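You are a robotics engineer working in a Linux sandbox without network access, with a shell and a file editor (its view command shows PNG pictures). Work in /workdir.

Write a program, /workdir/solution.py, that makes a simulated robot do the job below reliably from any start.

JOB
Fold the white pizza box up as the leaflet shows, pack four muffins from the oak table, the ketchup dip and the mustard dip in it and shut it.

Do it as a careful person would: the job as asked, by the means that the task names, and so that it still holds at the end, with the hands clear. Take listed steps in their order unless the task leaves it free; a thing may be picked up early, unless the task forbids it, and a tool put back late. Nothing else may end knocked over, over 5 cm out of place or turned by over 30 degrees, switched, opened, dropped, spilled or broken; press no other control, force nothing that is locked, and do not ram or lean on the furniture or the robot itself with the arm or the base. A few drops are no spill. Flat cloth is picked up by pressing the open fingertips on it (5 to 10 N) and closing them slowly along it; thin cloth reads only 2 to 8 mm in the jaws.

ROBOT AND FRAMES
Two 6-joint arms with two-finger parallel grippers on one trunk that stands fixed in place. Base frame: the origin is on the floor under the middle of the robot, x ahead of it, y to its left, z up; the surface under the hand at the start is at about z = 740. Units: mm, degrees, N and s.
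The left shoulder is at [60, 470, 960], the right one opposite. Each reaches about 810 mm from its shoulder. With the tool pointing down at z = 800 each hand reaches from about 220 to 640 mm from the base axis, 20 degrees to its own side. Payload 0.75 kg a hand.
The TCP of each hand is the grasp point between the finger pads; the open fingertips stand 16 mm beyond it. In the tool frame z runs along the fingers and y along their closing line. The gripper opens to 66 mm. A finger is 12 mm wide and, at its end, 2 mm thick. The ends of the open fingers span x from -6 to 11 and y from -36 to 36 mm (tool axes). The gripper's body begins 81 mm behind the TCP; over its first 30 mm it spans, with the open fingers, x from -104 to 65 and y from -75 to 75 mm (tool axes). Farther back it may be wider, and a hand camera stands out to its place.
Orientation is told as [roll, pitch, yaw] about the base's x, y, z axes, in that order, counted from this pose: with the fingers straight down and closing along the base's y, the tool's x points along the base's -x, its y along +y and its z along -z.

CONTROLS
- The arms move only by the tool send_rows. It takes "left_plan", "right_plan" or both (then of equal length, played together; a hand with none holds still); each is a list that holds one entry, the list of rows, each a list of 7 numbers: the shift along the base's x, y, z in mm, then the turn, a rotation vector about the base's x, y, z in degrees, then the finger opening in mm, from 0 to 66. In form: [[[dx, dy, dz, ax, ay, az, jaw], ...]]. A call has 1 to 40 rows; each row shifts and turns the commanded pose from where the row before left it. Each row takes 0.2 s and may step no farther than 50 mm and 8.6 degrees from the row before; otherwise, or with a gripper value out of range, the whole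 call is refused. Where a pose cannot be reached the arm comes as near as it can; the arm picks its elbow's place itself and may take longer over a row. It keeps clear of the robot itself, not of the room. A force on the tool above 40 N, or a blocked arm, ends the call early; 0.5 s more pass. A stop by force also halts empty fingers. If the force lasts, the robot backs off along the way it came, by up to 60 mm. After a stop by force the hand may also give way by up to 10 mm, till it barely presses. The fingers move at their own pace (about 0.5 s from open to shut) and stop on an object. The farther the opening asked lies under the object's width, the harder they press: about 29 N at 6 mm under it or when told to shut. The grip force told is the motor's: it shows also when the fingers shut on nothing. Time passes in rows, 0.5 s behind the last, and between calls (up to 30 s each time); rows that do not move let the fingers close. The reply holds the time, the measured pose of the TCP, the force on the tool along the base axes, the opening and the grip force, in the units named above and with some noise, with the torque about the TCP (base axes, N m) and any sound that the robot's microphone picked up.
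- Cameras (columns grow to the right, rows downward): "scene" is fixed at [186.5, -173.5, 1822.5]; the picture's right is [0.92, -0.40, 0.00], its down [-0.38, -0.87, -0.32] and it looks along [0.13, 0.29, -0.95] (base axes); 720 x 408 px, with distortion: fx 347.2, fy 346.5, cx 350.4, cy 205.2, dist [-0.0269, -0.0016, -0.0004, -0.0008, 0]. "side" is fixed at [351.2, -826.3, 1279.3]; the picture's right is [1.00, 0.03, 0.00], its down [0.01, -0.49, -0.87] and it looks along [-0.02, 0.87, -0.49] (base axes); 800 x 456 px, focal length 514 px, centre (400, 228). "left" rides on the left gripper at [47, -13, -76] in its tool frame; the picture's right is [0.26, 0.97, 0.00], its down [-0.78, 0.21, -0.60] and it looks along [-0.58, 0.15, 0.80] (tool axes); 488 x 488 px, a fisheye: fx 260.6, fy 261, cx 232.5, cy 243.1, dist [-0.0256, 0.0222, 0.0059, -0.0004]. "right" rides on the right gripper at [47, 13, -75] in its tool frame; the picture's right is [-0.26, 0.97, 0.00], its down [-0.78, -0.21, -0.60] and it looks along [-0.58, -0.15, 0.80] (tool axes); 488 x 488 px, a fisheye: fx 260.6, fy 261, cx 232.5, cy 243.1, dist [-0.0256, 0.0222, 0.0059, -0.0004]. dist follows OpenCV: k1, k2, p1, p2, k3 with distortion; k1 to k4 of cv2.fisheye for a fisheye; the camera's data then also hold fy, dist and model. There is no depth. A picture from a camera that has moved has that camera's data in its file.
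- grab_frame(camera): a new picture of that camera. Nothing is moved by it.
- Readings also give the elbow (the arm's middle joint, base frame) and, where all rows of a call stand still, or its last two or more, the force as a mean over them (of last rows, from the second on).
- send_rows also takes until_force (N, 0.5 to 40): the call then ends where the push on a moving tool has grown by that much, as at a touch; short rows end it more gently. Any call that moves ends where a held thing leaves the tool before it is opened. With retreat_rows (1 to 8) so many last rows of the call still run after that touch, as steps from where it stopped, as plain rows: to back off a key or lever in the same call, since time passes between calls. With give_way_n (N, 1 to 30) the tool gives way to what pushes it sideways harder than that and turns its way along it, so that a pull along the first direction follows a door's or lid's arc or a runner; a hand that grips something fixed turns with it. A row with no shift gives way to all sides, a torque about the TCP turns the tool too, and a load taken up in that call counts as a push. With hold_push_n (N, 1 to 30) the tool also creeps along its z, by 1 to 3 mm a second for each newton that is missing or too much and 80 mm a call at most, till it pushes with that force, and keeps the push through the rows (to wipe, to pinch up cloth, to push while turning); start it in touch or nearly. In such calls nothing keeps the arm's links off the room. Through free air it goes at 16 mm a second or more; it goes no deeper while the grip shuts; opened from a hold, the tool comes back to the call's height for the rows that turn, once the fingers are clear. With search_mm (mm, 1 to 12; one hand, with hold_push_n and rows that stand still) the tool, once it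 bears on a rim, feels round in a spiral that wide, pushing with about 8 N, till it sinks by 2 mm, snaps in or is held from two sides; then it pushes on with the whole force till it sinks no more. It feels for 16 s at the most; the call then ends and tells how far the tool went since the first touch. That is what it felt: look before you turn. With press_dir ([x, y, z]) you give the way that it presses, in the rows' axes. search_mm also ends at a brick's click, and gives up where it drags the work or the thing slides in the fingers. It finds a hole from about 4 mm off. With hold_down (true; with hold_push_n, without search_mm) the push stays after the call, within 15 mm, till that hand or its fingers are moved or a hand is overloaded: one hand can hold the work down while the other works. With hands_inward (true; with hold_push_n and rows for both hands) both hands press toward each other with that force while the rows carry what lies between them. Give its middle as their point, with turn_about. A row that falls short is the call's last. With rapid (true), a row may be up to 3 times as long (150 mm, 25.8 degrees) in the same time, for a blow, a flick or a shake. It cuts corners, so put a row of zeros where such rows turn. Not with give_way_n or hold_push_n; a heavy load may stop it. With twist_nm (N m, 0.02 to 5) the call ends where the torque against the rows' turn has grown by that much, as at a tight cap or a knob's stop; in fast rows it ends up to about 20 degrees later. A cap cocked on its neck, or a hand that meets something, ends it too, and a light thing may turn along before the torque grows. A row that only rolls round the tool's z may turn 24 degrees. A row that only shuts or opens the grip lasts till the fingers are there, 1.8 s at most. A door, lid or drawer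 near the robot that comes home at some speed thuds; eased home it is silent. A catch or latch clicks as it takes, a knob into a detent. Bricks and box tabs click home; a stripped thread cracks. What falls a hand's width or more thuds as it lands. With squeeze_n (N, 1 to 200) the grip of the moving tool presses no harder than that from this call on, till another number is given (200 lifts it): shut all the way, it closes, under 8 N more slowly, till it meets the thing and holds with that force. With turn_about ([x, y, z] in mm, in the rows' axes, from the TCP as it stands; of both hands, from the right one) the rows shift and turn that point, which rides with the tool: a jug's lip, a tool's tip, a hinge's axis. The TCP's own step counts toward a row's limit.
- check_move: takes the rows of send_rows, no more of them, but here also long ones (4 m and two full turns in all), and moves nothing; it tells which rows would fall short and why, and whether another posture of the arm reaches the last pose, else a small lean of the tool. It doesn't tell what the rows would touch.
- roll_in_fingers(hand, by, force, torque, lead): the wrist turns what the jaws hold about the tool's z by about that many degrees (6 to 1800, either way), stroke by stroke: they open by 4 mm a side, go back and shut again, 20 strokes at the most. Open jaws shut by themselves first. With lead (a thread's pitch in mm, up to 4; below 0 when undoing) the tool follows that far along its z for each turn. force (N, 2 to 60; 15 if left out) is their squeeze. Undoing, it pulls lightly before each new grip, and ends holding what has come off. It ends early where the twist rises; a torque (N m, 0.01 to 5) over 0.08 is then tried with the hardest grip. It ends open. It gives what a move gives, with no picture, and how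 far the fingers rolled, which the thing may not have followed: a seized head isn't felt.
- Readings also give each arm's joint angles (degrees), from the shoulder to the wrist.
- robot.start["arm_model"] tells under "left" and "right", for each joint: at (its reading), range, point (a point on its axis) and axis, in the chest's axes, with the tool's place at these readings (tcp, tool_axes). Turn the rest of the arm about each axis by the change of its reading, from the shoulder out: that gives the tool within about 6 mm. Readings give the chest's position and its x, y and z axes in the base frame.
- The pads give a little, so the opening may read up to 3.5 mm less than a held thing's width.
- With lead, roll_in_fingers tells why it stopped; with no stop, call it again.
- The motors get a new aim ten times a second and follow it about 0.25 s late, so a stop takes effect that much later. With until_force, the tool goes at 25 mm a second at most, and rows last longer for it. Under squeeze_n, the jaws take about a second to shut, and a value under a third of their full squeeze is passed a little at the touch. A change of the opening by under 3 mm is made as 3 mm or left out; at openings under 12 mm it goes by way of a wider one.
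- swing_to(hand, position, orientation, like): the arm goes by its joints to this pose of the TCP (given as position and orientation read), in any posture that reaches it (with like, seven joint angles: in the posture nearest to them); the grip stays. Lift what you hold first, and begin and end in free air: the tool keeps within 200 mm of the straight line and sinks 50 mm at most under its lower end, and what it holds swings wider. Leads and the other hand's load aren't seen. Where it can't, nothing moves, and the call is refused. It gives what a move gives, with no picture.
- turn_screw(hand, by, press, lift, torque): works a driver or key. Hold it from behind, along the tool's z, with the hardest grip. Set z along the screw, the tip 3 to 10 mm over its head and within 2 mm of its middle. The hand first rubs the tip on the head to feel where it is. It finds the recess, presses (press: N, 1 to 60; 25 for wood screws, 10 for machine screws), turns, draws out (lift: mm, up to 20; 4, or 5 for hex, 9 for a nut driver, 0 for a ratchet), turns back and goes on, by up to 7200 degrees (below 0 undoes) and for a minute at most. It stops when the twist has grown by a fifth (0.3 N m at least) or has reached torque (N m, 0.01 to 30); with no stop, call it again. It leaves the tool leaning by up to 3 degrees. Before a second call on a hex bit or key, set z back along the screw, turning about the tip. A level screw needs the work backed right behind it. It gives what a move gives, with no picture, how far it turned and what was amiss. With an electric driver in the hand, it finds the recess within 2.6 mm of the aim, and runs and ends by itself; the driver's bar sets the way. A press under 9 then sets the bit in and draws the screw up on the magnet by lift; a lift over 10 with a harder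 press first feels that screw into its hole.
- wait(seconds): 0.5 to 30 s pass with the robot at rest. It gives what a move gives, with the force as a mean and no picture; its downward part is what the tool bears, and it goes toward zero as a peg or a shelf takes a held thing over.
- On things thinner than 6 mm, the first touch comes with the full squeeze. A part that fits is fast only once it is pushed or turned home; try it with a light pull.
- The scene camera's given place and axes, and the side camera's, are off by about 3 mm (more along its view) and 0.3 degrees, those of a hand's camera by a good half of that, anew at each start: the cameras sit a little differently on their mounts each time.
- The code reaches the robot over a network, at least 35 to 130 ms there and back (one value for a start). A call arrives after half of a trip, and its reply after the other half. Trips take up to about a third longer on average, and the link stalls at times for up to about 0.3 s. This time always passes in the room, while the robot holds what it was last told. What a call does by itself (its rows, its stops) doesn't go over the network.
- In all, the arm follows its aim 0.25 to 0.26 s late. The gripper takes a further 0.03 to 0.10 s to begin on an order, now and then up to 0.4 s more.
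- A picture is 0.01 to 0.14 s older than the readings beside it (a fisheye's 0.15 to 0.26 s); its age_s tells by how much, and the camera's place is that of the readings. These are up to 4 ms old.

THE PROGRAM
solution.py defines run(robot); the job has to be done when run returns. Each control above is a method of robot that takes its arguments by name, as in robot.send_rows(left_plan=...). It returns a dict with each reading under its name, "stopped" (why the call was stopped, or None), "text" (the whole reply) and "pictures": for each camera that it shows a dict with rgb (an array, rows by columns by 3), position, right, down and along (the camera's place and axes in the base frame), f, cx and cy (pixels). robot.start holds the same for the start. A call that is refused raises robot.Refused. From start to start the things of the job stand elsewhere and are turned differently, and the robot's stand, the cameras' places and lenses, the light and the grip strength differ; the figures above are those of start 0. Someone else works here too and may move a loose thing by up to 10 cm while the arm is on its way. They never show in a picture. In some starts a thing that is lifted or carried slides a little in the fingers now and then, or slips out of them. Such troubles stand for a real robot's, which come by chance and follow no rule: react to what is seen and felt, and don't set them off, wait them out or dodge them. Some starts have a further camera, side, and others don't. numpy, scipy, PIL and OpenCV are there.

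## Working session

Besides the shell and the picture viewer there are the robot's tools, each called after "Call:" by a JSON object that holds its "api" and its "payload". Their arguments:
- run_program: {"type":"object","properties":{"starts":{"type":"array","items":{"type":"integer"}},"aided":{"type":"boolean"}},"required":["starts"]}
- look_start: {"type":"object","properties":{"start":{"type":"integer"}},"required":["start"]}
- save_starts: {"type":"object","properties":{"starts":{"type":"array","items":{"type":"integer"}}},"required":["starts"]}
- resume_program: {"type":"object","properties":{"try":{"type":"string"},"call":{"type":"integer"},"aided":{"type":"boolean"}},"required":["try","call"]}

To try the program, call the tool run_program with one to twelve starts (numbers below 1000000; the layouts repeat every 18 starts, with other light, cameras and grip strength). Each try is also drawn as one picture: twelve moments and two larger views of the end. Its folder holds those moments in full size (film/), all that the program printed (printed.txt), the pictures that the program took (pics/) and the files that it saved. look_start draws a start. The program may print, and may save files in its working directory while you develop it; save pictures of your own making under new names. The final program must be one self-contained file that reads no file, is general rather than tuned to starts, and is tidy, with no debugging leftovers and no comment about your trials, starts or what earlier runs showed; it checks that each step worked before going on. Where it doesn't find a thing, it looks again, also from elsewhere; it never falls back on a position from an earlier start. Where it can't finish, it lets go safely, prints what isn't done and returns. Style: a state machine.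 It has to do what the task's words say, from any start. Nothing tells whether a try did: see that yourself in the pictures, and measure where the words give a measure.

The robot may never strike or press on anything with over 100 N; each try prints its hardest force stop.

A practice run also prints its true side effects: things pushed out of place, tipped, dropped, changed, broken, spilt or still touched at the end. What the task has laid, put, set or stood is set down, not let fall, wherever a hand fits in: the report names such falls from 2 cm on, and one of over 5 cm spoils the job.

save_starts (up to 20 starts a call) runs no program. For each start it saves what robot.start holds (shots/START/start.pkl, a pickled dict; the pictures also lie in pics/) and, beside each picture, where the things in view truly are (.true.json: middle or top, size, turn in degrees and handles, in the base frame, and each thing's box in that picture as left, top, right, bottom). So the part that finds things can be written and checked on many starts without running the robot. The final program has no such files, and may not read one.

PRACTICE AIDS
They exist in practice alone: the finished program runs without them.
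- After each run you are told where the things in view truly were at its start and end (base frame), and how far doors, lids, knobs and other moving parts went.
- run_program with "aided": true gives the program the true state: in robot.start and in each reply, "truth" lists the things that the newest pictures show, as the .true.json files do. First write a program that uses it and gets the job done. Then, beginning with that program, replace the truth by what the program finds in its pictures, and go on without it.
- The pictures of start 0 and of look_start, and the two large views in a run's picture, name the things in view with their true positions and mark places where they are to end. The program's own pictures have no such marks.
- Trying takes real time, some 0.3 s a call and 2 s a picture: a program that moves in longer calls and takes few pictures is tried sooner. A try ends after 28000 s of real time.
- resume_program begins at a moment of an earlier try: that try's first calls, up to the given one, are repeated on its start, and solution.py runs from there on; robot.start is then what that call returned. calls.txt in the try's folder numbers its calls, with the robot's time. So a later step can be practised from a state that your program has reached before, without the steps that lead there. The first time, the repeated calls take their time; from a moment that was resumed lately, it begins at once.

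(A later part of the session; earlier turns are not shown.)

Call:
{"api": "run_program", "payload": {"starts": [208014,704149,56888,749421,670834,158483,818706,751405,451958,488067,164464,791459]}}

```text
start 208014: the program ran to its end; ended at 1017 s after 447 calls; force stops 0; side effects: none; picture: runs/094_start208014/film.png
truly, at the start (base frame, mm): white pizza box middle [452.0, -42.0, 741.0], turned -157.0 degrees; muffin middle [406.0, 318.0, 756.0], turned -16.0 degrees; white pizza box inside top [452.0, -43.0, 743.0], turned -157.0 degrees; muffin middle [320.0, 248.0, 756.0], turned -38.0 degrees; muffin middle [605.0, 174.0, 756.0], turned 95.0 degrees; muffin middle [491.0, 292.0, 756.0], turned 85.0 degrees; ketchup dip middle [466.0, -539.0, 755.0], turned 125.0 degrees; mustard dip middle [361.0, -521.0, 755.0], turned -153.0 degrees; white pizza box inner wall middle [378.0, 132.0, 741.0], turned to -0.0 degrees (shut 90.0, open 0.0); white pizza box right side middle [341.0, -88.0, 741.0], turned to 0.0 degrees (shut 90.0, open 0.0); white pizza box wall top middle [391.0, 103.0, 741.0], turned to -0.0 degrees (shut 90.0, open 0.0); white pizza box front wall middle [403.0, 74.0, 741.0], turned to -0.0 degrees (shut 90.0, open 0.0); white pizza box right front ear middle [293.0, 25.0, 741.0], turned to -0.0 degrees (shut 90.0, open 0.0); white pizza box right back ear middle [389.0, -201.0, 741.0], turned to 0.0 degrees (shut 90.0, open 0.0); white pizza box left front ear middle [515.0, 118.0, 741.0], turned to -0.0 degrees (shut 90.0, open 0.0); white pizza box back wall middle [500.0, -157.0, 741.0], turned to -0.0 degrees (shut 90.0, open 0.0)
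truly, at the end (base frame, mm): white pizza box middle [382.0, 25.0, 741.0], turned -176.0 degrees; muffin middle [325.0, 57.0, 759.0], turned 7.0 degrees; white pizza box inside top [382.0, 24.0, 743.0], turned -176.0 degrees; muffin middle [435.0, 63.0, 759.0], turned 128.0 degrees; muffin middle [382.0, 60.0, 759.0], turned 111.0 degrees; muffin middle [332.0, -10.0, 759.0], turned 12.0 degrees; ketchup dip middle [438.0, -5.0, 758.0], turned 138.0 degrees; mustard dip middle [383.0, -9.0, 758.0], turned -139.0 degrees
truly, parts that move: white pizza box inner wall turns from 90 (shut) to 0 (open) degrees: -0 at the start, -0 to 110.2 on the way, 90 at the end; white pizza box right side turns from 90 (shut) to 0 (open) degrees: 0 at the start, 0 to 147.1 on the way, 89.5 at the end; white pizza box wall top turns from 90 (shut) to 0 (open) degrees: -0 at the start, -0 to 96.8 on the way, 89.2 at the end; white pizza box front wall turns from 90 (shut) to 0 (open) degrees: -0 at the start, -0.1 to 90.4 on the way, 89.5 at the end; white pizza box right front ear turns from 90 (shut) to 0 (open) degrees: -0 at the start, -13.6 to 148.8 on the way, 89.6 at the end; white pizza box right back ear turns from 90 (shut) to 0 (open) degrees: 0 at the start, -28.6 to 148.9 on the way, 89.5 at the end; white pizza box left front ear turns from 90 (shut) to 0 (open) degrees: -0 at the start, -27.9 to 149.1 on the way, 89.6 at the end; white pizza box back wall turns from 90 (shut) to 0 (open) degrees: -0 at the start, -2.5 to 90.4 on the way, 87.9 at the end
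The box is folded, packed and shut.

start 704149: the program ran to its end; ended at 969 s after 440 calls; force stops 0; side effects: none; picture: runs/094_start704149/film.png
truly, at the start (base frame, mm): white pizza box middle [427.0, 12.0, 741.0], turned 170.0 degrees; muffin middle [497.0, 316.0, 756.0], turned 43.0 degrees; white pizza box inside top [426.0, 10.0, 743.0], turned 170.0 degrees; muffin middle [667.0, 250.0, 756.0], turned 84.0 degrees; muffin middle [414.0, 299.0, 756.0], turned -7.0 degrees; muffin middle [313.0, 298.0, 756.0], turned -37.0 degrees; ketchup dip middle [508.0, -447.0, 755.0], turned 77.0 degrees; mustard dip middle [554.0, -552.0, 755.0], turned 59.0 degrees; white pizza box right front ear middle [330.0, 153.0, 741.0], turned to -0.0 degrees (shut 90.0, open 0.0); white pizza box wall top middle [455.0, 166.0, 741.0], turned to -0.0 degrees (shut 90.0, open 0.0); white pizza box right back ear middle [287.0, -88.0, 741.0], turned to 0.0 degrees (shut 90.0, open 0.0); white pizza box inner wall middle [460.0, 197.0, 741.0], turned to -0.0 degrees (shut 90.0, open 0.0); white pizza box back wall middle [404.0, -112.0, 741.0], turned to -0.0 degrees (shut 90.0, open 0.0); white pizza box front wall middle [449.0, 135.0, 741.0], turned to -0.0 degrees (shut 90.0, open 0.0); white pizza box right lid wing middle [275.0, -214.0, 741.0], turned to 0.0 degrees (shut 90.0, open 0.0); white pizza box lid middle [383.0, -230.0, 741.0], turned to 0.0 degrees (shut 90.0, open 0.0)
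truly, at the end (base frame, mm): white pizza box middle [383.0, 24.0, 741.0], turned -177.0 degrees; muffin middle [433.0, 63.0, 759.0], turned 107.0 degrees; white pizza box inside top [383.0, 22.0, 743.0], turned -177.0 degrees; muffin middle [383.0, 61.0, 759.0], turned 65.0 degrees; muffin middle [331.0, -11.0, 759.0], turned 21.0 degrees; muffin middle [330.0, 59.0, 759.0], turned 0.0 degrees; ketchup dip middle [384.0, -11.0, 758.0], turned 77.0 degrees; mustard dip middle [438.0, -8.0, 758.0], turned 80.0 degrees
truly, parts that move: white pizza box right front ear turns from 90 (shut) to 0 (open) degrees: -0 at the start, -24.9 to 149 on the way, 89.6 at the end; white pizza box wall top turns from 90 (shut) to 0 (open) degrees: -0 at the start, -0 to 96.3 on the way, 89.3 at the end; white pizza box right back ear turns from 90 (shut) to 0 (open) degrees: 0 at the start, -24.8 to 149.1 on the way, 89.5 at the end; white pizza box inner wall turns from 90 (shut) to 0 (open) degrees: -0 at the start, -0 to 110.1 on the way, 90 at the end; white pizza box back wall turns from 90 (shut) to 0 (open) degrees: -0 at the start, -2.1 to 90.4 on the way, 87.8 at the end; white pizza box front wall turns from 90 (shut) to 0 (open) degrees: -0 at the start, -0.1 to 90.4 on the way, 89.5 at the end; white pizza box right lid wing turns from 90 (shut) to 0 (open) degrees: 0 at the start, -0.2 to 147.3 on the way, 88.2 at the end; white pizza box lid turns from 90 (shut) to 0 (open) degrees: 0 at the start, -2.5 to 93.1 on the way, 93.1 at the end
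The box is folded, packed and shut.

start 56888: the program ran to its end; ended at 1256 s after 662 calls; force stops 0; side effects: none; picture: runs/094_start56888/film.png
truly, at the start (base frame, mm): white pizza box middle [405.0, -1.0, 741.0], turned 140.0 degrees; muffin middle [349.0, 233.0, 756.0], turned 25.0 degrees; white pizza box inside top [404.0, -2.0, 743.0], turned 140.0 degrees; muffin middle [549.0, 245.0, 756.0], turned 92.0 degrees; muffin middle [445.0, 265.0, 756.0], turned 67.0 degrees; muffin middle [242.0, 238.0, 756.0], turned -39.0 degrees; ketchup dip middle [500.0, -440.0, 755.0], turned -43.0 degrees; mustard dip middle [482.0, -595.0, 755.0], turned -84.0 degrees; white pizza box right side middle [312.0, 76.0, 741.0], turned to 0.0 degrees (shut 90.0, open 0.0); white pizza box left lid wing middle [331.0, -263.0, 741.0], turned to 0.0 degrees (shut 90.0, open 0.0); white pizza box left back ear middle [419.0, -172.0, 741.0], turned to 0.0 degrees (shut 90.0, open 0.0); white pizza box right front ear middle [391.0, 170.0, 741.0], turned to -0.0 degrees (shut 90.0, open 0.0); white pizza box lid middle [249.0, -190.0, 741.0], turned to 0.0 degrees (shut 90.0, open 0.0); white pizza box back wall middle [325.0, -97.0, 741.0], turned to -0.0 degrees (shut 90.0, open 0.0); white pizza box front wall middle [485.0, 96.0, 741.0], turned to -0.0 degrees (shut 90.0, open 0.0); white pizza box right back ear middle [234.0, -19.0, 741.0], turned to 0.0 degrees (shut 90.0, open 0.0)
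truly, at the end (base frame, mm): white pizza box middle [377.0, 19.0, 741.0], turned -177.0 degrees; muffin middle [325.0, -17.0, 759.0], turned 68.0 degrees; white pizza box inside top [377.0, 17.0, 743.0], turned -177.0 degrees; muffin middle [372.0, 54.0, 759.0], turned 99.0 degrees; muffin middle [432.0, 54.0, 759.0], turned 120.0 degrees; muffin middle [322.0, 49.0, 759.0], turned -44.0 degrees; ketchup dip middle [434.0, -13.0, 758.0], turned -43.0 degrees; mustard dip middle [377.0, -17.0, 758.0], turned -65.0 degrees
truly, parts that move: white pizza box right side turns from 90 (shut) to 0 (open) degrees: 0 at the start, 0 to 148 on the way, 89.7 at the end; white pizza box left lid wing turns from 90 (shut) to 0 (open) degrees: 0 at the start, 0 to 147 on the way, 88.2 at the end; white pizza box left back ear turns from 90 (shut) to 0 (open) degrees: 0 at the start, -14 to 149.2 on the way, 89.5 at the end; white pizza box right front ear turns from 90 (shut) to 0 (open) degrees: -0 at the start, -15.9 to 149.1 on the way, 89.7 at the end; white pizza box lid turns from 90 (shut) to 0 (open) degrees: 0 at the start, -3.7 to 93.7 on the way, 93.7 at the end; white pizza box back wall turns from 90 (shut) to 0 (open) degrees: -0 at the start, -2.1 to 90.5 on the way, 87.9 at the end; white pizza box front wall turns from 90 (shut) to 0 (open) degrees: -0 at the start, -0.1 to 90.4 on the way, 89.5 at the end; white pizza box right back ear turns from 90 (shut) to 0 (open) degrees: 0 at the start, -32.5 to 148.4 on the way, 89.5 at the end
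The box is folded, packed and shut.

start 749421: the program ran to its end; ended at 1045 s after 462 calls; force stops 0; side effects: none; picture: runs/094_start749421/film.png
truly, at the start (base frame, mm): white pizza box middle [429.0, 92.0, 741.0], turned 176.0 degrees; muffin middle [238.0, 367.0, 756.0], turned -42.0 degrees; white pizza box inside top [429.0, 90.0, 743.0], turned 176.0 degrees; muffin middle [571.0, 343.0, 756.0], turned 78.0 degrees; muffin middle [442.0, 392.0, 756.0], turned 61.0 degrees; muffin middle [368.0, 365.0, 756.0], turned 8.0 degrees; ketchup dip middle [501.0, -332.0, 755.0], turned -119.0 degrees; mustard dip middle [326.0, -380.0, 755.0], turned 131.0 degrees; white pizza box right back ear middle [301.0, -22.0, 741.0], turned to 0.0 degrees (shut 90.0, open 0.0); white pizza box back wall middle [421.0, -33.0, 741.0], turned to -0.0 degrees (shut 90.0, open 0.0); white pizza box right lid wing middle [303.0, -149.0, 741.0], turned to 0.0 degrees (shut 90.0, open 0.0); white pizza box lid middle [412.0, -153.0, 741.0], turned to 0.0 degrees (shut 90.0, open 0.0); white pizza box inner wall middle [442.0, 280.0, 741.0], turned to -0.0 degrees (shut 90.0, open 0.0); white pizza box right front ear middle [318.0, 223.0, 741.0], turned to -0.0 degrees (shut 90.0, open 0.0); white pizza box wall top middle [440.0, 249.0, 741.0], turned to -0.0 degrees (shut 90.0, open 0.0); white pizza box front wall middle [438.0, 217.0, 741.0], turned to -0.0 degrees (shut 90.0, open 0.0)
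truly, at the end (base frame, mm): white pizza box middle [377.0, 24.0, 741.0], turned -176.0 degrees; muffin middle [431.0, 61.0, 759.0], turned 96.0 degrees; white pizza box inside top [377.0, 23.0, 743.0], turned -176.0 degrees; muffin middle [376.0, 59.0, 759.0], turned 77.0 degrees; muffin middle [324.0, -13.0, 759.0], turned 32.0 degrees; muffin middle [322.0, 54.0, 759.0], turned -69.0 degrees; ketchup dip middle [433.0, -7.0, 758.0], turned -131.0 degrees; mustard dip middle [381.0, -11.0, 758.0], turned 116.0 degrees; spindle holder middle [475.0, -830.0, 754.0], turned -90.0 degrees
truly, parts that move: white pizza box right back ear turns from 90 (shut) to 0 (open) degrees: 0 at the start, -27.3 to 149.5 on the way, 89.5 at the end; white pizza box back wall turns from 90 (shut) to 0 (open) degrees: -0 at the start, -2.7 to 90.4 on the way, 87.8 at the end; white pizza box right lid wing turns from 90 (shut) to 0 (open) degrees: 0 at the start, -0.2 to 147.8 on the way, 88.2 at the end; white pizza box lid turns from 90 (shut) to 0 (open) degrees: 0 at the start, -2.8 to 93.6 on the way, 93.6 at the end; white pizza box inner wall turns from 90 (shut) to 0 (open) degrees: -0 at the start, -0 to 110.2 on the way, 86.2 at the end; white pizza box right front ear turns from 90 (shut) to 0 (open) degrees: -0 at the start, -27.3 to 148.7 on the way, 89.6 at the end; white pizza box wall top turns from 90 (shut) to 0 (open) degrees: -0 at the start, -0 to 97.1 on the way, 93.1 at the end; white pizza box front wall turns from 90 (shut) to 0 (open) degrees: -0 at the start, -0.1 to 90.4 on the way, 89.5 at the end
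The box is folded, packed and shut.

start 670834: the program ran to its end; ended at 1107 s after 525 calls; force stops 0; side effects: none; picture: runs/094_start670834/film.png
truly, at the start (base frame, mm): white pizza box middle [347.0, 45.0, 741.0], turned -151.0 degrees; muffin middle [393.0, 314.0, 756.0], turned 35.0 degrees; white pizza box inside top [348.0, 44.0, 743.0], turned -151.0 degrees; muffin middle [618.0, 333.0, 756.0], turned 116.0 degrees; muffin middle [364.0, 424.0, 756.0], turned 2.0 degrees; muffin middle [268.0, 350.0, 756.0], turned -39.0 degrees; ketchup dip middle [316.0, -349.0, 755.0], turned 68.0 degrees; mustard dip middle [390.0, -469.0, 755.0], turned -54.0 degrees; white pizza box right back ear middle [303.0, -120.0, 742.0], turned to 0.0 degrees (shut 90.0, open 0.0); white pizza box back wall middle [408.0, -64.0, 741.0], turned to 0.0 degrees (shut 90.0, open 0.0); white pizza box right side middle [242.0, -14.0, 742.0], turned to 0.0 degrees (shut 90.0, open 0.0); white pizza box right lid wing middle [374.0, -225.0, 742.0], turned to 0.0 degrees (shut 90.0, open 0.0); white pizza box lid middle [468.0, -168.0, 742.0], turned to 0.0 degrees (shut 90.0, open 0.0); white pizza box left back ear middle [512.0, -2.0, 742.0], turned to 0.0 degrees (shut 90.0, open 0.0); white pizza box left side middle [451.0, 105.0, 741.0], turned to 0.0 degrees (shut 90.0, open 0.0); white pizza box left lid wing middle [565.0, -117.0, 742.0], turned to 0.0 degrees (shut 90.0, open 0.0)
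truly, at the end (base frame, mm): white pizza box middle [386.0, 29.0, 741.0], turned -176.0 degrees; muffin middle [436.0, 70.0, 759.0], turned 133.0 degrees; white pizza box inside top [386.0, 28.0, 743.0], turned -176.0 degrees; muffin middle [384.0, 66.0, 759.0], turned 60.0 degrees; muffin middle [333.0, -3.0, 759.0], turned 15.0 degrees; muffin middle [332.0, 64.0, 759.0], turned -6.0 degrees; ketchup dip middle [435.0, 0.0, 758.0], turned 49.0 degrees; mustard dip middle [387.0, -3.0, 760.0], turned -50.0 degrees; spindle middle [475.0, -830.0, 824.0], turned -90.0 degrees; spindle holder middle [475.0, -830.0, 754.0], turned -90.0 degrees
truly, parts that move: white pizza box right back ear turns from 90 (shut) to 0 (open) degrees: 0 at the start, -27.5 to 149.5 on the way, 89.5 at the end; white pizza box back wall turns from 90 (shut) to 0 (open) degrees: 0 at the start, -2.1 to 90.4 on the way, 87.9 at the end; white pizza box right side turns from 90 (shut) to 0 (open) degrees: 0 at the start, 0 to 146.2 on the way, 89.5 at the end; white pizza box right lid wing turns from 90 (shut) to 0 (open) degrees: 0 at the start, -0.1 to 146.2 on the way, 88.2 at the end; white pizza box lid turns from 90 (shut) to 0 (open) degrees: 0 at the start, -4.3 to 93.4 on the way, 93.4 at the end; white pizza box left back ear turns from 90 (shut) to 0 (open) degrees: 0 at the start, -13 to 149.2 on the way, 89.5 at the end; white pizza box left side turns from 90 (shut) to 0 (open) degrees: 0 at the start, 0 to 146.9 on the way, 89.6 at the end; white pizza box left lid wing turns from 90 (shut) to 0 (open) degrees: 0 at the start, 0 to 146 on the way, 88.2 at the end
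The box is folded, packed and shut.

start 158483: the program ran to its end; ended at 1056 s after 488 calls; force stops 0; side effects: none; picture: runs/094_start158483/film.png
truly, at the start (base frame, mm): white pizza box middle [459.0, -15.0, 741.0], turned -170.0 degrees; muffin middle [497.0, 273.0, 756.0], turned 61.0 degrees; white pizza box inside top [460.0, -17.0, 743.0], turned -170.0 degrees; muffin middle [684.0, 236.0, 756.0], turned 75.0 degrees; muffin middle [301.0, 244.0, 756.0], turned -57.0 degrees; muffin middle [381.0, 267.0, 756.0], turned 14.0 degrees; ketchup dip middle [300.0, -363.0, 755.0], turned 75.0 degrees; mustard dip middle [444.0, -500.0, 755.0], turned -125.0 degrees; white pizza box right back ear middle [363.0, -157.0, 741.0], turned to 0.0 degrees (shut 90.0, open 0.0); white pizza box right side middle [341.0, -36.0, 741.0], turned to 0.0 degrees (shut 90.0, open 0.0); white pizza box back wall middle [481.0, -138.0, 741.0], turned to -0.0 degrees (shut 90.0, open 0.0); white pizza box right lid wing middle [395.0, -279.0, 741.0], turned to 0.0 degrees (shut 90.0, open 0.0); white pizza box right front ear middle [320.0, 85.0, 741.0], turned to -0.0 degrees (shut 90.0, open 0.0); white pizza box lid middle [502.0, -257.0, 741.0], turned to 0.0 degrees (shut 90.0, open 0.0); white pizza box front wall middle [438.0, 108.0, 741.0], turned to -0.0 degrees (shut 90.0, open 0.0); white pizza box left back ear middle [599.0, -115.0, 741.0], turned to 0.0 degrees (shut 90.0, open 0.0)
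truly, at the end (base frame, mm): white pizza box middle [385.0, 27.0, 741.0], turned -177.0 degrees; muffin middle [384.0, 63.0, 759.0], turned 88.0 degrees; white pizza box inside top [385.0, 25.0, 743.0], turned -177.0 degrees; muffin middle [334.0, -9.0, 759.0], turned 51.0 degrees; muffin middle [328.0, 57.0, 759.0], turned -9.0 degrees; muffin middle [439.0, 63.0, 759.0], turned 99.0 degrees; ketchup dip middle [387.0, -9.0, 758.0], turned 43.0 degrees; mustard dip middle [440.0, -6.0, 758.0], turned -117.0 degrees
truly, parts that move: white pizza box right back ear turns from 90 (shut) to 0 (open) degrees: 0 at the start, -21.3 to 149.3 on the way, 89.5 at the end; white pizza box right side turns from 90 (shut) to 0 (open) degrees: 0 at the start, 0 to 144 on the way, 89.5 at the end; white pizza box back wall turns from 90 (shut) to 0 (open) degrees: -0 at the start, -1.9 to 90.4 on the way, 87.8 at the end; white pizza box right lid wing turns from 90 (shut) to 0 (open) degrees: 0 at the start, -0.3 to 146.7 on the way, 88.2 at the end; white pizza box right front ear turns from 90 (shut) to 0 (open) degrees: -0 at the start, -9.2 to 149.3 on the way, 89.6 at the end; white pizza box lid turns from 90 (shut) to 0 (open) degrees: 0 at the start, -4.3 to 93.6 on the way, 93.6 at the end; white pizza box front wall turns from 90 (shut) to 0 (open) degrees: -0 at the start, -0.1 to 90.5 on the way, 89.5 at the end; white pizza box left back ear turns from 90 (shut) to 0 (open) degrees: 0 at the start, -14.2 to 149.1 on the way, 89.5 at the end
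The box is folded, packed and shut.

start 818706: the program ran to its end; ended at 1027 s after 456 calls; force stops 0; side effects: none; picture: runs/094_start818706/film.png
truly, at the start (base frame, mm): white pizza box middle [385.0, 121.0, 741.0], turned -164.0 degrees; muffin middle [571.0, 278.0, 756.0], turned 50.0 degrees; white pizza box inside top [385.0, 119.0, 743.0], turned -164.0 degrees; muffin middle [573.0, 392.0, 756.0], turned 145.0 degrees; muffin middle [393.0, 402.0, 756.0], turned 9.0 degrees; muffin middle [299.0, 394.0, 756.0], turned -26.0 degrees; ketchup dip middle [334.0, -292.0, 755.0], turned -6.0 degrees; mustard dip middle [317.0, -419.0, 755.0], turned 23.0 degrees; white pizza box front wall middle [350.0, 241.0, 741.0], turned to -0.0 degrees (shut 90.0, open 0.0); white pizza box wall top middle [341.0, 272.0, 741.0], turned to -0.0 degrees (shut 90.0, open 0.0); white pizza box inner wall middle [333.0, 302.0, 741.0], turned to -0.0 degrees (shut 90.0, open 0.0); white pizza box right back ear middle [304.0, -30.0, 741.0], turned to 0.0 degrees (shut 90.0, open 0.0); white pizza box right front ear middle [236.0, 205.0, 741.0], turned to -0.0 degrees (shut 90.0, open 0.0); white pizza box left front ear middle [466.0, 272.0, 741.0], turned to -0.0 degrees (shut 90.0, open 0.0); white pizza box right side middle [270.0, 87.0, 741.0], turned to 0.0 degrees (shut 90.0, open 0.0); white pizza box right lid wing middle [349.0, -149.0, 741.0], turned to 0.0 degrees (shut 90.0, open 0.0)
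truly, at the end (base frame, mm): white pizza box middle [380.0, 24.0, 741.0], turned -177.0 degrees; muffin middle [431.0, 61.0, 759.0], turned 74.0 degrees; white pizza box inside top [380.0, 22.0, 743.0], turned -177.0 degrees; muffin middle [382.0, 59.0, 759.0], turned 157.0 degrees; muffin middle [329.0, -12.0, 759.0], turned 24.0 degrees; muffin middle [325.0, 56.0, 759.0], turned -8.0 degrees; ketchup dip middle [435.0, -7.0, 758.0], turned -45.0 degrees; mustard dip middle [381.0, -10.0, 758.0], turned 14.0 degrees; spindle middle [525.0, -830.0, 824.0], turned -90.0 degrees; spindle holder middle [525.0, -830.0, 754.0], turned -90.0 degrees
truly, parts that move: white pizza box front wall turns from 90 (shut) to 0 (open) degrees: -0 at the start, -0.1 to 90.4 on the way, 89.5 at the end; white pizza box wall top turns from 90 (shut) to 0 (open) degrees: -0 at the start, -0 to 97 on the way, 89.5 at the end; white pizza box inner wall turns from 90 (shut) to 0 (open) degrees: -0 at the start, -0 to 110.3 on the way, 89.8 at the end; white pizza box right back ear turns from 90 (shut) to 0 (open) degrees: 0 at the start, -29.8 to 148.8 on the way, 89.5 at the end; white pizza box right front ear turns from 90 (shut) to 0 (open) degrees: -0 at the start, -29.8 to 149.3 on the way, 89.6 at the end; white pizza box left front ear turns from 90 (shut) to 0 (open) degrees: -0 at the start, -27.7 to 148.7 on the way, 89.6 at the end; white pizza box right side turns from 90 (shut) to 0 (open) degrees: 0 at the start, 0 to 147.4 on the way, 90.2 at the end; white pizza box right lid wing turns from 90 (shut) to 0 (open) degrees: 0 at the start, 0 to 147.4 on the way, 88.3 at the end
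The box is folded, packed and shut.

start 751405: the program ran to its end; ended at 977 s after 436 calls; force stops 0; side effects: none; picture: runs/094_start751405/film.png
truly, at the start (base frame, mm): white pizza box middle [332.0, 71.0, 741.0], turned 159.0 degrees; muffin middle [538.0, 335.0, 756.0], turned 98.0 degrees; white pizza box inside top [332.0, 69.0, 743.0], turned 159.0 degrees; muffin middle [426.0, 337.0, 756.0], turned 51.0 degrees; muffin middle [331.0, 352.0, 756.0], turned -3.0 degrees; muffin middle [257.0, 330.0, 756.0], turned -13.0 degrees; ketchup dip middle [346.0, -394.0, 755.0], turned 49.0 degrees; mustard dip middle [468.0, -444.0, 755.0], turned 124.0 degrees; white pizza box left back ear middle [402.0, -86.0, 741.0], turned to 0.0 degrees (shut 90.0, open 0.0); white pizza box back wall middle [288.0, -46.0, 741.0], turned to -0.0 degrees (shut 90.0, open 0.0); white pizza box left side middle [445.0, 29.0, 741.0], turned to 0.0 degrees (shut 90.0, open 0.0); white pizza box inner wall middle [399.0, 248.0, 741.0], turned to -0.0 degrees (shut 90.0, open 0.0); white pizza box wall top middle [387.0, 218.0, 741.0], turned to -0.0 degrees (shut 90.0, open 0.0); white pizza box front wall middle [376.0, 188.0, 741.0], turned to -0.0 degrees (shut 90.0, open 0.0); white pizza box right front ear middle [263.0, 228.0, 741.0], turned to -0.0 degrees (shut 90.0, open 0.0); white pizza box left lid wing middle [347.0, -201.0, 741.0], turned to 0.0 degrees (shut 90.0, open 0.0)
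truly, at the end (base frame, mm): white pizza box middle [383.0, 24.0, 741.0], turned -177.0 degrees; muffin middle [436.0, 62.0, 759.0], turned 116.0 degrees; white pizza box inside top [383.0, 23.0, 743.0], turned -177.0 degrees; muffin middle [380.0, 62.0, 759.0], turned 75.0 degrees; muffin middle [331.0, -11.0, 759.0], turned 23.0 degrees; muffin middle [328.0, 57.0, 759.0], turned 26.0 degrees; ketchup dip middle [384.0, -10.0, 758.0], turned 36.0 degrees; mustard dip middle [439.0, -6.0, 758.0], turned 122.0 degrees; spindle middle [475.0, -880.0, 824.0], turned -90.0 degrees; spindle holder middle [475.0, -880.0, 754.0], turned -90.0 degrees
truly, parts that move: white pizza box left back ear turns from 90 (shut) to 0 (open) degrees: 0 at the start, -13.2 to 149.4 on the way, 89.5 at the end; white pizza box back wall turns from 90 (shut) to 0 (open) degrees: -0 at the start, -1.9 to 90.4 on the way, 87.9 at the end; white pizza box left side turns from 90 (shut) to 0 (open) degrees: 0 at the start, 0 to 147.1 on the way, 89.5 at the end; white pizza box inner wall turns from 90 (shut) to 0 (open) degrees: -0 at the start, -0 to 109.6 on the way, 90.3 at the end; white pizza box wall top turns from 90 (shut) to 0 (open) degrees: -0 at the start, -0 to 96.9 on the way, 89 at the end; white pizza box front wall turns from 90 (shut) to 0 (open) degrees: -0 at the start, -0.1 to 90.4 on the way, 89.5 at the end; white pizza box right front ear turns from 90 (shut) to 0 (open) degrees: -0 at the start, -25.1 to 149.1 on the way, 89.6 at the end; white pizza box left lid wing turns from 90 (shut) to 0 (open) degrees: 0 at the start, 0 to 147 on the way, 88.2 at the end
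The box is folded, packed and shut.

start 451958: the program ran to its end; ended at 1017 s after 455 calls; force stops 0; side effects: none; picture: runs/094_start451958/film.png
truly, at the start (base frame, mm): white pizza box middle [373.0, -10.0, 741.0], turned -168.0 degrees; muffin middle [585.0, 283.0, 756.0], turned 94.0 degrees; white pizza box inside top [374.0, -12.0, 743.0], turned -168.0 degrees; muffin middle [302.0, 253.0, 756.0], turned -33.0 degrees; muffin middle [389.0, 353.0, 756.0], turned 36.0 degrees; muffin middle [285.0, 335.0, 756.0], turned 7.0 degrees; ketchup dip middle [244.0, -380.0, 755.0], turned 104.0 degrees; mustard dip middle [349.0, -485.0, 755.0], turned -155.0 degrees; white pizza box back wall middle [401.0, -133.0, 741.0], turned to -0.0 degrees (shut 90.0, open 0.0); white pizza box right back ear middle [283.0, -156.0, 741.0], turned to 0.0 degrees (shut 90.0, open 0.0); white pizza box right side middle [256.0, -36.0, 741.0], turned to 0.0 degrees (shut 90.0, open 0.0); white pizza box wall top middle [340.0, 143.0, 741.0], turned to -0.0 degrees (shut 90.0, open 0.0); white pizza box inner wall middle [333.0, 174.0, 741.0], turned to -0.0 degrees (shut 90.0, open 0.0); white pizza box front wall middle [346.0, 112.0, 741.0], turned to -0.0 degrees (shut 90.0, open 0.0); white pizza box lid middle [427.0, -250.0, 741.0], turned to 0.0 degrees (shut 90.0, open 0.0); white pizza box right front ear middle [230.0, 83.0, 741.0], turned to -0.0 degrees (shut 90.0, open 0.0)
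truly, at the end (base frame, mm): white pizza box middle [381.0, 19.0, 741.0], turned -177.0 degrees; muffin middle [380.0, 56.0, 759.0], turned 13.0 degrees; white pizza box inside top [381.0, 17.0, 743.0], turned -177.0 degrees; muffin middle [435.0, 56.0, 759.0], turned 117.0 degrees; muffin middle [331.0, -16.0, 759.0], turned 59.0 degrees; muffin middle [326.0, 51.0, 759.0], turned 40.0 degrees; ketchup dip middle [383.0, -14.0, 758.0], turned 139.0 degrees; mustard dip middle [436.0, -12.0, 758.0], turned -151.0 degrees; spindle middle [475.0, -880.0, 824.0], turned -90.0 degrees; spindle holder middle [475.0, -880.0, 754.0], turned -90.0 degrees
truly, parts that move: white pizza box back wall turns from 90 (shut) to 0 (open) degrees: -0 at the start, -2.3 to 90.4 on the way, 87.8 at the end; white pizza box right back ear turns from 90 (shut) to 0 (open) degrees: 0 at the start, -26.9 to 149.2 on the way, 89.5 at the end; white pizza box right side turns from 90 (shut) to 0 (open) degrees: 0 at the start, 0 to 146 on the way, 89.5 at the end; white pizza box wall top turns from 90 (shut) to 0 (open) degrees: -0 at the start, -0 to 96.7 on the way, 89.4 at the end; white pizza box inner wall turns from 90 (shut) to 0 (open) degrees: -0 at the start, -0 to 110.3 on the way, 89.9 at the end; white pizza box front wall turns from 90 (shut) to 0 (open) degrees: -0 at the start, -0.1 to 90.4 on the way, 89.5 at the end; white pizza box lid turns from 90 (shut) to 0 (open) degrees: 0 at the start, -3.3 to 93.3 on the way, 93.3 at the end; white pizza box right front ear turns from 90 (shut) to 0 (open) degrees: -0 at the start, -27 to 149.1 on the way, 89.6 at the end
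The box is folded, packed and shut.

start 488067: the program ran to its end; ended at 998 s after 456 calls; force stops 0; side effects: none; picture: runs/094_start488067/film.png
truly, at the start (base frame, mm): white pizza box middle [422.0, -30.0, 741.0], turned -173.0 degrees; muffin middle [662.0, 255.0, 756.0], turned 113.0 degrees; white pizza box inside top [422.0, -31.0, 743.0], turned -173.0 degrees; muffin middle [457.0, 275.0, 756.0], turned 17.0 degrees; muffin middle [367.0, 313.0, 756.0], turned -43.0 degrees; muffin middle [585.0, 175.0, 756.0], turned 77.0 degrees; ketchup dip middle [619.0, -491.0, 755.0], turned -178.0 degrees; mustard dip middle [541.0, -443.0, 755.0], turned 104.0 degrees; white pizza box right back ear middle [317.0, -165.0, 741.0], turned to 0.0 degrees (shut 90.0, open 0.0); white pizza box back wall middle [437.0, -154.0, 741.0], turned to -0.0 degrees (shut 90.0, open 0.0); white pizza box right lid wing middle [342.0, -290.0, 741.0], turned to 0.0 degrees (shut 90.0, open 0.0); white pizza box lid middle [451.0, -273.0, 741.0], turned to 0.0 degrees (shut 90.0, open 0.0); white pizza box right side middle [303.0, -44.0, 741.0], turned to 0.0 degrees (shut 90.0, open 0.0); white pizza box left back ear middle [556.0, -138.0, 741.0], turned to 0.0 degrees (shut 90.0, open 0.0); white pizza box left lid wing middle [560.0, -264.0, 741.0], turned to 0.0 degrees (shut 90.0, open 0.0); white pizza box lid flap middle [464.0, -388.0, 741.0], turned to 0.0 degrees (shut 90.0, open 0.0)
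truly, at the end (base frame, mm): white pizza box middle [379.0, 28.0, 741.0], turned -177.0 degrees; muffin middle [378.0, 64.0, 759.0], turned 116.0 degrees; white pizza box inside top [379.0, 26.0, 743.0], turned -177.0 degrees; muffin middle [327.0, -6.0, 759.0], turned 47.0 degrees; muffin middle [432.0, 66.0, 759.0], turned 132.0 degrees; muffin middle [325.0, 60.0, 759.0], turned -12.0 degrees; ketchup dip middle [434.0, -3.0, 758.0], turned -171.0 degrees; mustard dip middle [380.0, -4.0, 758.0], turned 104.0 degrees
truly, parts that move: white pizza box right back ear turns from 90 (shut) to 0 (open) degrees: 0 at the start, -27.9 to 149.4 on the way, 89.5 at the end; white pizza box back wall turns from 90 (shut) to 0 (open) degrees: -0 at the start, -2.8 to 90.4 on the way, 87.8 at the end; white pizza box right lid wing turns from 90 (shut) to 0 (open) degrees: 0 at the start, 0 to 147 on the way, 88.2 at the end; white pizza box lid turns from 90 (shut) to 0 (open) degrees: 0 at the start, -3.4 to 93.4 on the way, 93.3 at the end; white pizza box right side turns from 90 (shut) to 0 (open) degrees: 0 at the start, 0 to 146.9 on the way, 89.6 at the end; white pizza box left back ear turns from 90 (shut) to 0 (open) degrees: 0 at the start, -15.1 to 150 on the way, 89.5 at the end; white pizza box left lid wing turns from 90 (shut) to 0 (open) degrees: 0 at the start, 0 to 146.5 on the way, 88.2 at the end; white pizza box lid flap turns from 90 (shut) to 0 (open) degrees: 0 at the start, -27 to 124.4 on the way, 86.5 at the end
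The box is folded, packed and shut.

start 164464: the program ran to its end; ended at 1207 s after 589 calls; force stops 0; side effects: none; picture: runs/094_start164464/film.png
truly, at the start (base frame, mm): white pizza box middle [460.0, 38.0, 741.0], turned 172.0 degrees; muffin middle [617.0, 272.0, 756.0], turned 129.0 degrees; white pizza box inside top [460.0, 37.0, 743.0], turned 172.0 degrees; muffin middle [265.0, 222.0, 756.0], turned -3.0 degrees; muffin middle [256.0, 363.0, 756.0], turned -19.0 degrees; muffin middle [419.0, 312.0, 756.0], turned 56.0 degrees; ketchup dip middle [356.0, -483.0, 755.0], turned -23.0 degrees; mustard dip middle [440.0, -423.0, 755.0], turned 85.0 degrees; white pizza box right front ear middle [358.0, 177.0, 741.0], turned to -0.0 degrees (shut 90.0, open 0.0); white pizza box right back ear middle [324.0, -66.0, 741.0], turned to 0.0 degrees (shut 90.0, open 0.0); white pizza box right side middle [341.0, 55.0, 741.0], turned to 0.0 degrees (shut 90.0, open 0.0); white pizza box right lid wing middle [316.0, -193.0, 741.0], turned to 0.0 degrees (shut 90.0, open 0.0); white pizza box front wall middle [478.0, 162.0, 741.0], turned to -0.0 degrees (shut 90.0, open 0.0); white pizza box wall top middle [482.0, 194.0, 741.0], turned to -0.0 degrees (shut 90.0, open 0.0); white pizza box inner wall middle [487.0, 225.0, 741.0], turned to -0.0 degrees (shut 90.0, open 0.0); white pizza box back wall middle [442.0, -86.0, 741.0], turned to -0.0 degrees (shut 90.0, open 0.0)
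truly, at the end (base frame, mm): white pizza box middle [382.0, 24.0, 741.0], turned -176.0 degrees; muffin middle [332.0, -11.0, 759.0], turned 54.0 degrees; white pizza box inside top [382.0, 22.0, 743.0], turned -176.0 degrees; muffin middle [434.0, 63.0, 759.0], turned 150.0 degrees; muffin middle [380.0, 61.0, 759.0], turned 84.0 degrees; muffin middle [327.0, 57.0, 759.0], turned 15.0 degrees; ketchup dip middle [382.0, -9.0, 758.0], turned -17.0 degrees; mustard dip middle [437.0, -5.0, 758.0], turned 82.0 degrees; spindle middle [475.0, -880.0, 824.0], turned -90.0 degrees
truly, parts that move: white pizza box right front ear turns from 90 (shut) to 0 (open) degrees: -0 at the start, -30.6 to 148.9 on the way, 89.6 at the end; white pizza box right back ear turns from 90 (shut) to 0 (open) degrees: 0 at the start, -30.5 to 149.1 on the way, 89.5 at the end; white pizza box right side turns from 90 (shut) to 0 (open) degrees: 0 at the start, 0 to 147.5 on the way, 89.6 at the end; white pizza box right lid wing turns from 90 (shut) to 0 (open) degrees: 0 at the start, 0 to 147.1 on the way, 88.2 at the end; white pizza box front wall turns from 90 (shut) to 0 (open) degrees: -0 at the start, -0.1 to 90.4 on the way, 89.5 at the end; white pizza box wall top turns from 90 (shut) to 0 (open) degrees: -0 at the start, -0 to 96.9 on the way, 87.6 at the end; white pizza box inner wall turns from 90 (shut) to 0 (open) degrees: -0 at the start, -0 to 109.9 on the way, 91.7 at the end; white pizza box back wall turns from 90 (shut) to 0 (open) degrees: -0 at the start, -3.2 to 90.4 on the way, 87.8 at the end
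The box is folded, packed and shut.

start 791459: the program ran to its end; ended at 989 s after 457 calls; force stops 0; side effects: none; picture: runs/094_start791459/film.png
truly, at the start (base frame, mm): white pizza box middle [457.0, 71.0, 741.0], turned -180.0 degrees; muffin middle [312.0, 313.0, 756.0], turned -53.0 degrees; white pizza box inside top [457.0, 69.0, 743.0], turned -180.0 degrees; muffin middle [704.0, 323.0, 756.0], turned 96.0 degrees; muffin middle [404.0, 383.0, 756.0], turned -13.0 degrees; muffin middle [494.0, 354.0, 756.0], turned 61.0 degrees; ketchup dip middle [364.0, -384.0, 755.0], turned 158.0 degrees; mustard dip middle [603.0, -382.0, 755.0], turned 103.0 degrees; white pizza box right back ear middle [338.0, -52.0, 741.0], turned to 0.0 degrees (shut 90.0, open 0.0); white pizza box right lid wing middle [349.0, -179.0, 741.0], turned to 0.0 degrees (shut 90.0, open 0.0); white pizza box back wall middle [458.0, -54.0, 741.0], turned to -0.0 degrees (shut 90.0, open 0.0); white pizza box lid middle [458.0, -174.0, 741.0], turned to 0.0 degrees (shut 90.0, open 0.0); white pizza box right side middle [337.0, 70.0, 741.0], turned to 0.0 degrees (shut 90.0, open 0.0); white pizza box right front ear middle [337.0, 193.0, 741.0], turned to -0.0 degrees (shut 90.0, open 0.0); white pizza box lid flap middle [459.0, -290.0, 741.0], turned to 0.0 degrees (shut 90.0, open 0.0); white pizza box wall top middle [456.0, 228.0, 741.0], turned to -0.0 degrees (shut 90.0, open 0.0)
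truly, at the end (base frame, mm): white pizza box middle [379.0, 27.0, 741.0], turned -177.0 degrees; muffin middle [431.0, 64.0, 759.0], turned 112.0 degrees; white pizza box inside top [380.0, 25.0, 743.0], turned -177.0 degrees; muffin middle [377.0, 63.0, 759.0], turned 81.0 degrees; muffin middle [327.0, -9.0, 759.0], turned 5.0 degrees; muffin middle [325.0, 59.0, 759.0], turned -18.0 degrees; ketchup dip middle [382.0, -9.0, 758.0], turned 146.0 degrees; mustard dip middle [437.0, -5.0, 758.0], turned 97.0 degrees; spindle middle [525.0, -830.0, 824.0], turned -90.0 degrees; spindle holder middle [525.0, -830.0, 754.0], turned -90.0 degrees
truly, parts that move: white pizza box right back ear turns from 90 (shut) to 0 (open) degrees: 0 at the start, -29 to 149.2 on the way, 89.5 at the end; white pizza box right lid wing turns from 90 (shut) to 0 (open) degrees: 0 at the start, 0 to 147.5 on the way, 88.2 at the end; white pizza box back wall turns from 90 (shut) to 0 (open) degrees: -0 at the start, -1.3 to 90.4 on the way, 87.9 at the end; white pizza box lid turns from 90 (shut) to 0 (open) degrees: 0 at the start, -3.5 to 94 on the way, 94 at the end; white pizza box right side turns from 90 (shut) to 0 (open) degrees: 0 at the start, 0 to 147.2 on the way, 89.6 at the end; white pizza box right front ear turns from 90 (shut) to 0 (open) degrees: -0 at the start, -14.8 to 149.5 on the way, 89.6 at the end; white pizza box lid flap turns from 90 (shut) to 0 (open) degrees: 0 at the start, -28.5 to 124.7 on the way, 85.9 at the end; white pizza box wall top turns from 90 (shut) to 0 (open) degrees: -0 at the start, -0 to 96.8 on the way, 88.4 at the end
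The box is folded, packed and shut.
```

```bash
cd /workdir && cat endviews.py; python endviews.py 094; ls runs/094_start670834/pics | tail -40 | tr '\n' ' '
```

```text
import sys, glob, cv2, numpy as np, os
ims = []
for d in sorted(sum((glob.glob(f'runs/{r}*') for r in sys.argv[1:]), [])):
    f = sorted(glob.glob(d + '/pics/*_left.png'), key=lambda f: int(os.path.basename(f).split('_')[0]))[-1]
    im = cv2.resize(cv2.imread(f)[:330, 40:448], (306, 248), interpolation=cv2.INTER_AREA); cv2.putText(im, d.split('start')[-1], (3, 14), 0, 0.5, (255, 0, 0), 2); ims.append(im)
while len(ims) % 5: ims.append(np.zeros_like(ims[0]))
cv2.imwrite('tmp/m.png', np.vstack([np.hstack(ims[i:i + 5]) for i in range(0, len(ims), 5)]))
485_left.json 485_left.png 490_left.json 490_left.png 491_right.json 491_right.png 492_scene.json 492_scene.png 497_left.json 497_left.png 505_left.json 505_left.png 510_left.json 510_left.png 511_right.json 511_right.png 512_scene.json 512_scene.png 517_left.json 517_left.png 525_left.json 525_left.png 532_left.json 532_left.png 533_right.json 533_right.png 534_scene.json 534_scene.png 543_left.json 543_left.png 544_scene.json 544_scene.png 548_left.json 548_left.png 549_scene.json 549_scene.png 559_left.json 559_left.png 560_scene.json 560_scene.png 
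```

View /workdir/tmp/m.png

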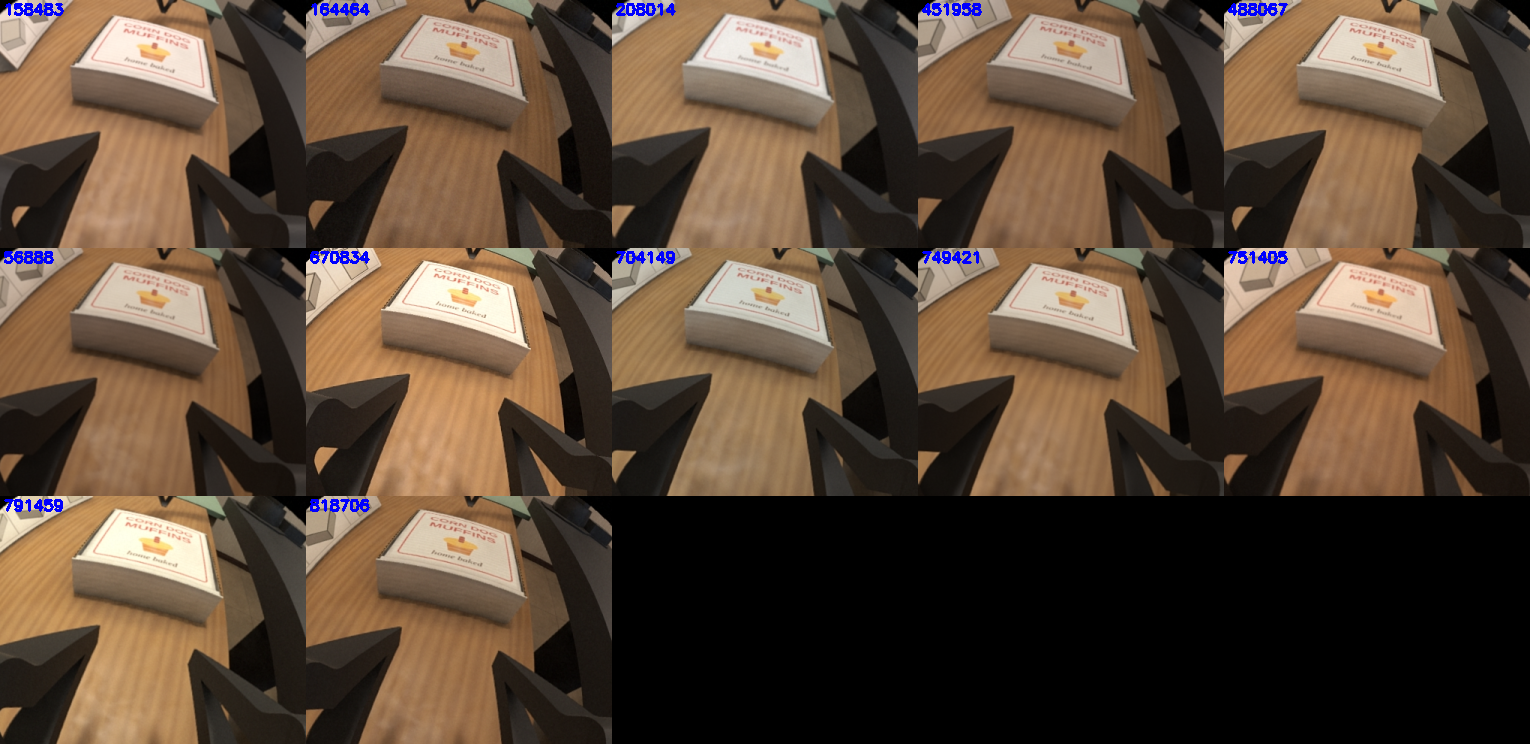

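```bash
cd /workdir && ls runs/094_start670834/pics/*.png | xargs -n1 basename | sort -n | tail -45 | tr '\n' ' '; echo; ls runs/094_start749421/pics/*.png | xargs -n1 basename | sort -n | tail -45 | tr '\n' ' '; cat mont.py
```

```text
367_right.png 368_scene.png 382_right.png 383_scene.png 397_right.png 398_scene.png 410_left.png 411_right.png 412_scene.png 417_right.png 425_right.png 430_left.png 431_right.png 432_scene.png 437_right.png 445_right.png 450_left.png 451_right.png 452_scene.png 457_left.png 465_left.png 470_left.png 471_right.png 472_scene.png 477_left.png 485_left.png 490_left.png 491_right.png 492_scene.png 497_left.png 505_left.png 510_left.png 511_right.png 512_scene.png 517_left.png 525_left.png 532_left.png 533_right.png 534_scene.png 543_left.png 544_scene.png 548_left.png 549_scene.png 559_left.png 560_scene.png 
301_right.png 302_scene.png 316_right.png 317_scene.png 331_right.png 332_scene.png 344_left.png 345_right.png 346_scene.png 351_right.png 359_right.png 364_left.png 365_right.png 366_scene.png 371_right.png 379_right.png 384_left.png 385_right.png 386_scene.png 391_left.png 399_left.png 404_left.png 405_right.png 406_scene.png 411_left.png 419_left.png 424_left.png 425_right.png 426_scene.png 431_left.png 439_left.png 444_left.png 445_right.png 446_scene.png 454_left.png 462_left.png 469_left.png 470_right.png 471_scene.png 480_left.png 481_scene.png 485_left.png 486_scene.png 496_left.png 497_scene.png #!/usr/bin/env python3
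# mont.py out cols scale files...
import sys,cv2,numpy as np,os
out,cols,sc=sys.argv[1],int(sys.argv[2]),float(sys.argv[3])
ims=[]
for f in sys.argv[4:]:
    im=cv2.imread(f); im=cv2.resize(im,None,fx=sc,fy=sc,interpolation=cv2.INTER_CUBIC if sc>1 else cv2.INTER_AREA)
    cv2.putText(im,os.path.basename(f)[:-4],(3,14),0,0.5,(0,255,255),1); ims.append(im)
H=max(i.shape[0] for i in ims);W=max(i.shape[1] for i in ims)
rows=-(-len(ims)//cols)
M=np.zeros((rows*H,cols*W,3),np.uint8)
for k,i in enumerate(ims): M[k//cols*H:k//cols*H+i.shape[0],k%cols*W:k%cols*W+i.shape[1]]=i
cv2.imwrite(out,M)
```

```bash
cd /workdir && a=runs/094_start670834/pics; b=runs/094_start749421/pics; python mont.py tmp/m.png 3 1.1 $a/445_right.png $a/525_left.png $a/532_left.png $b/379_right.png $b/462_left.png $b/470_right.png
```

```text
(no output)
```

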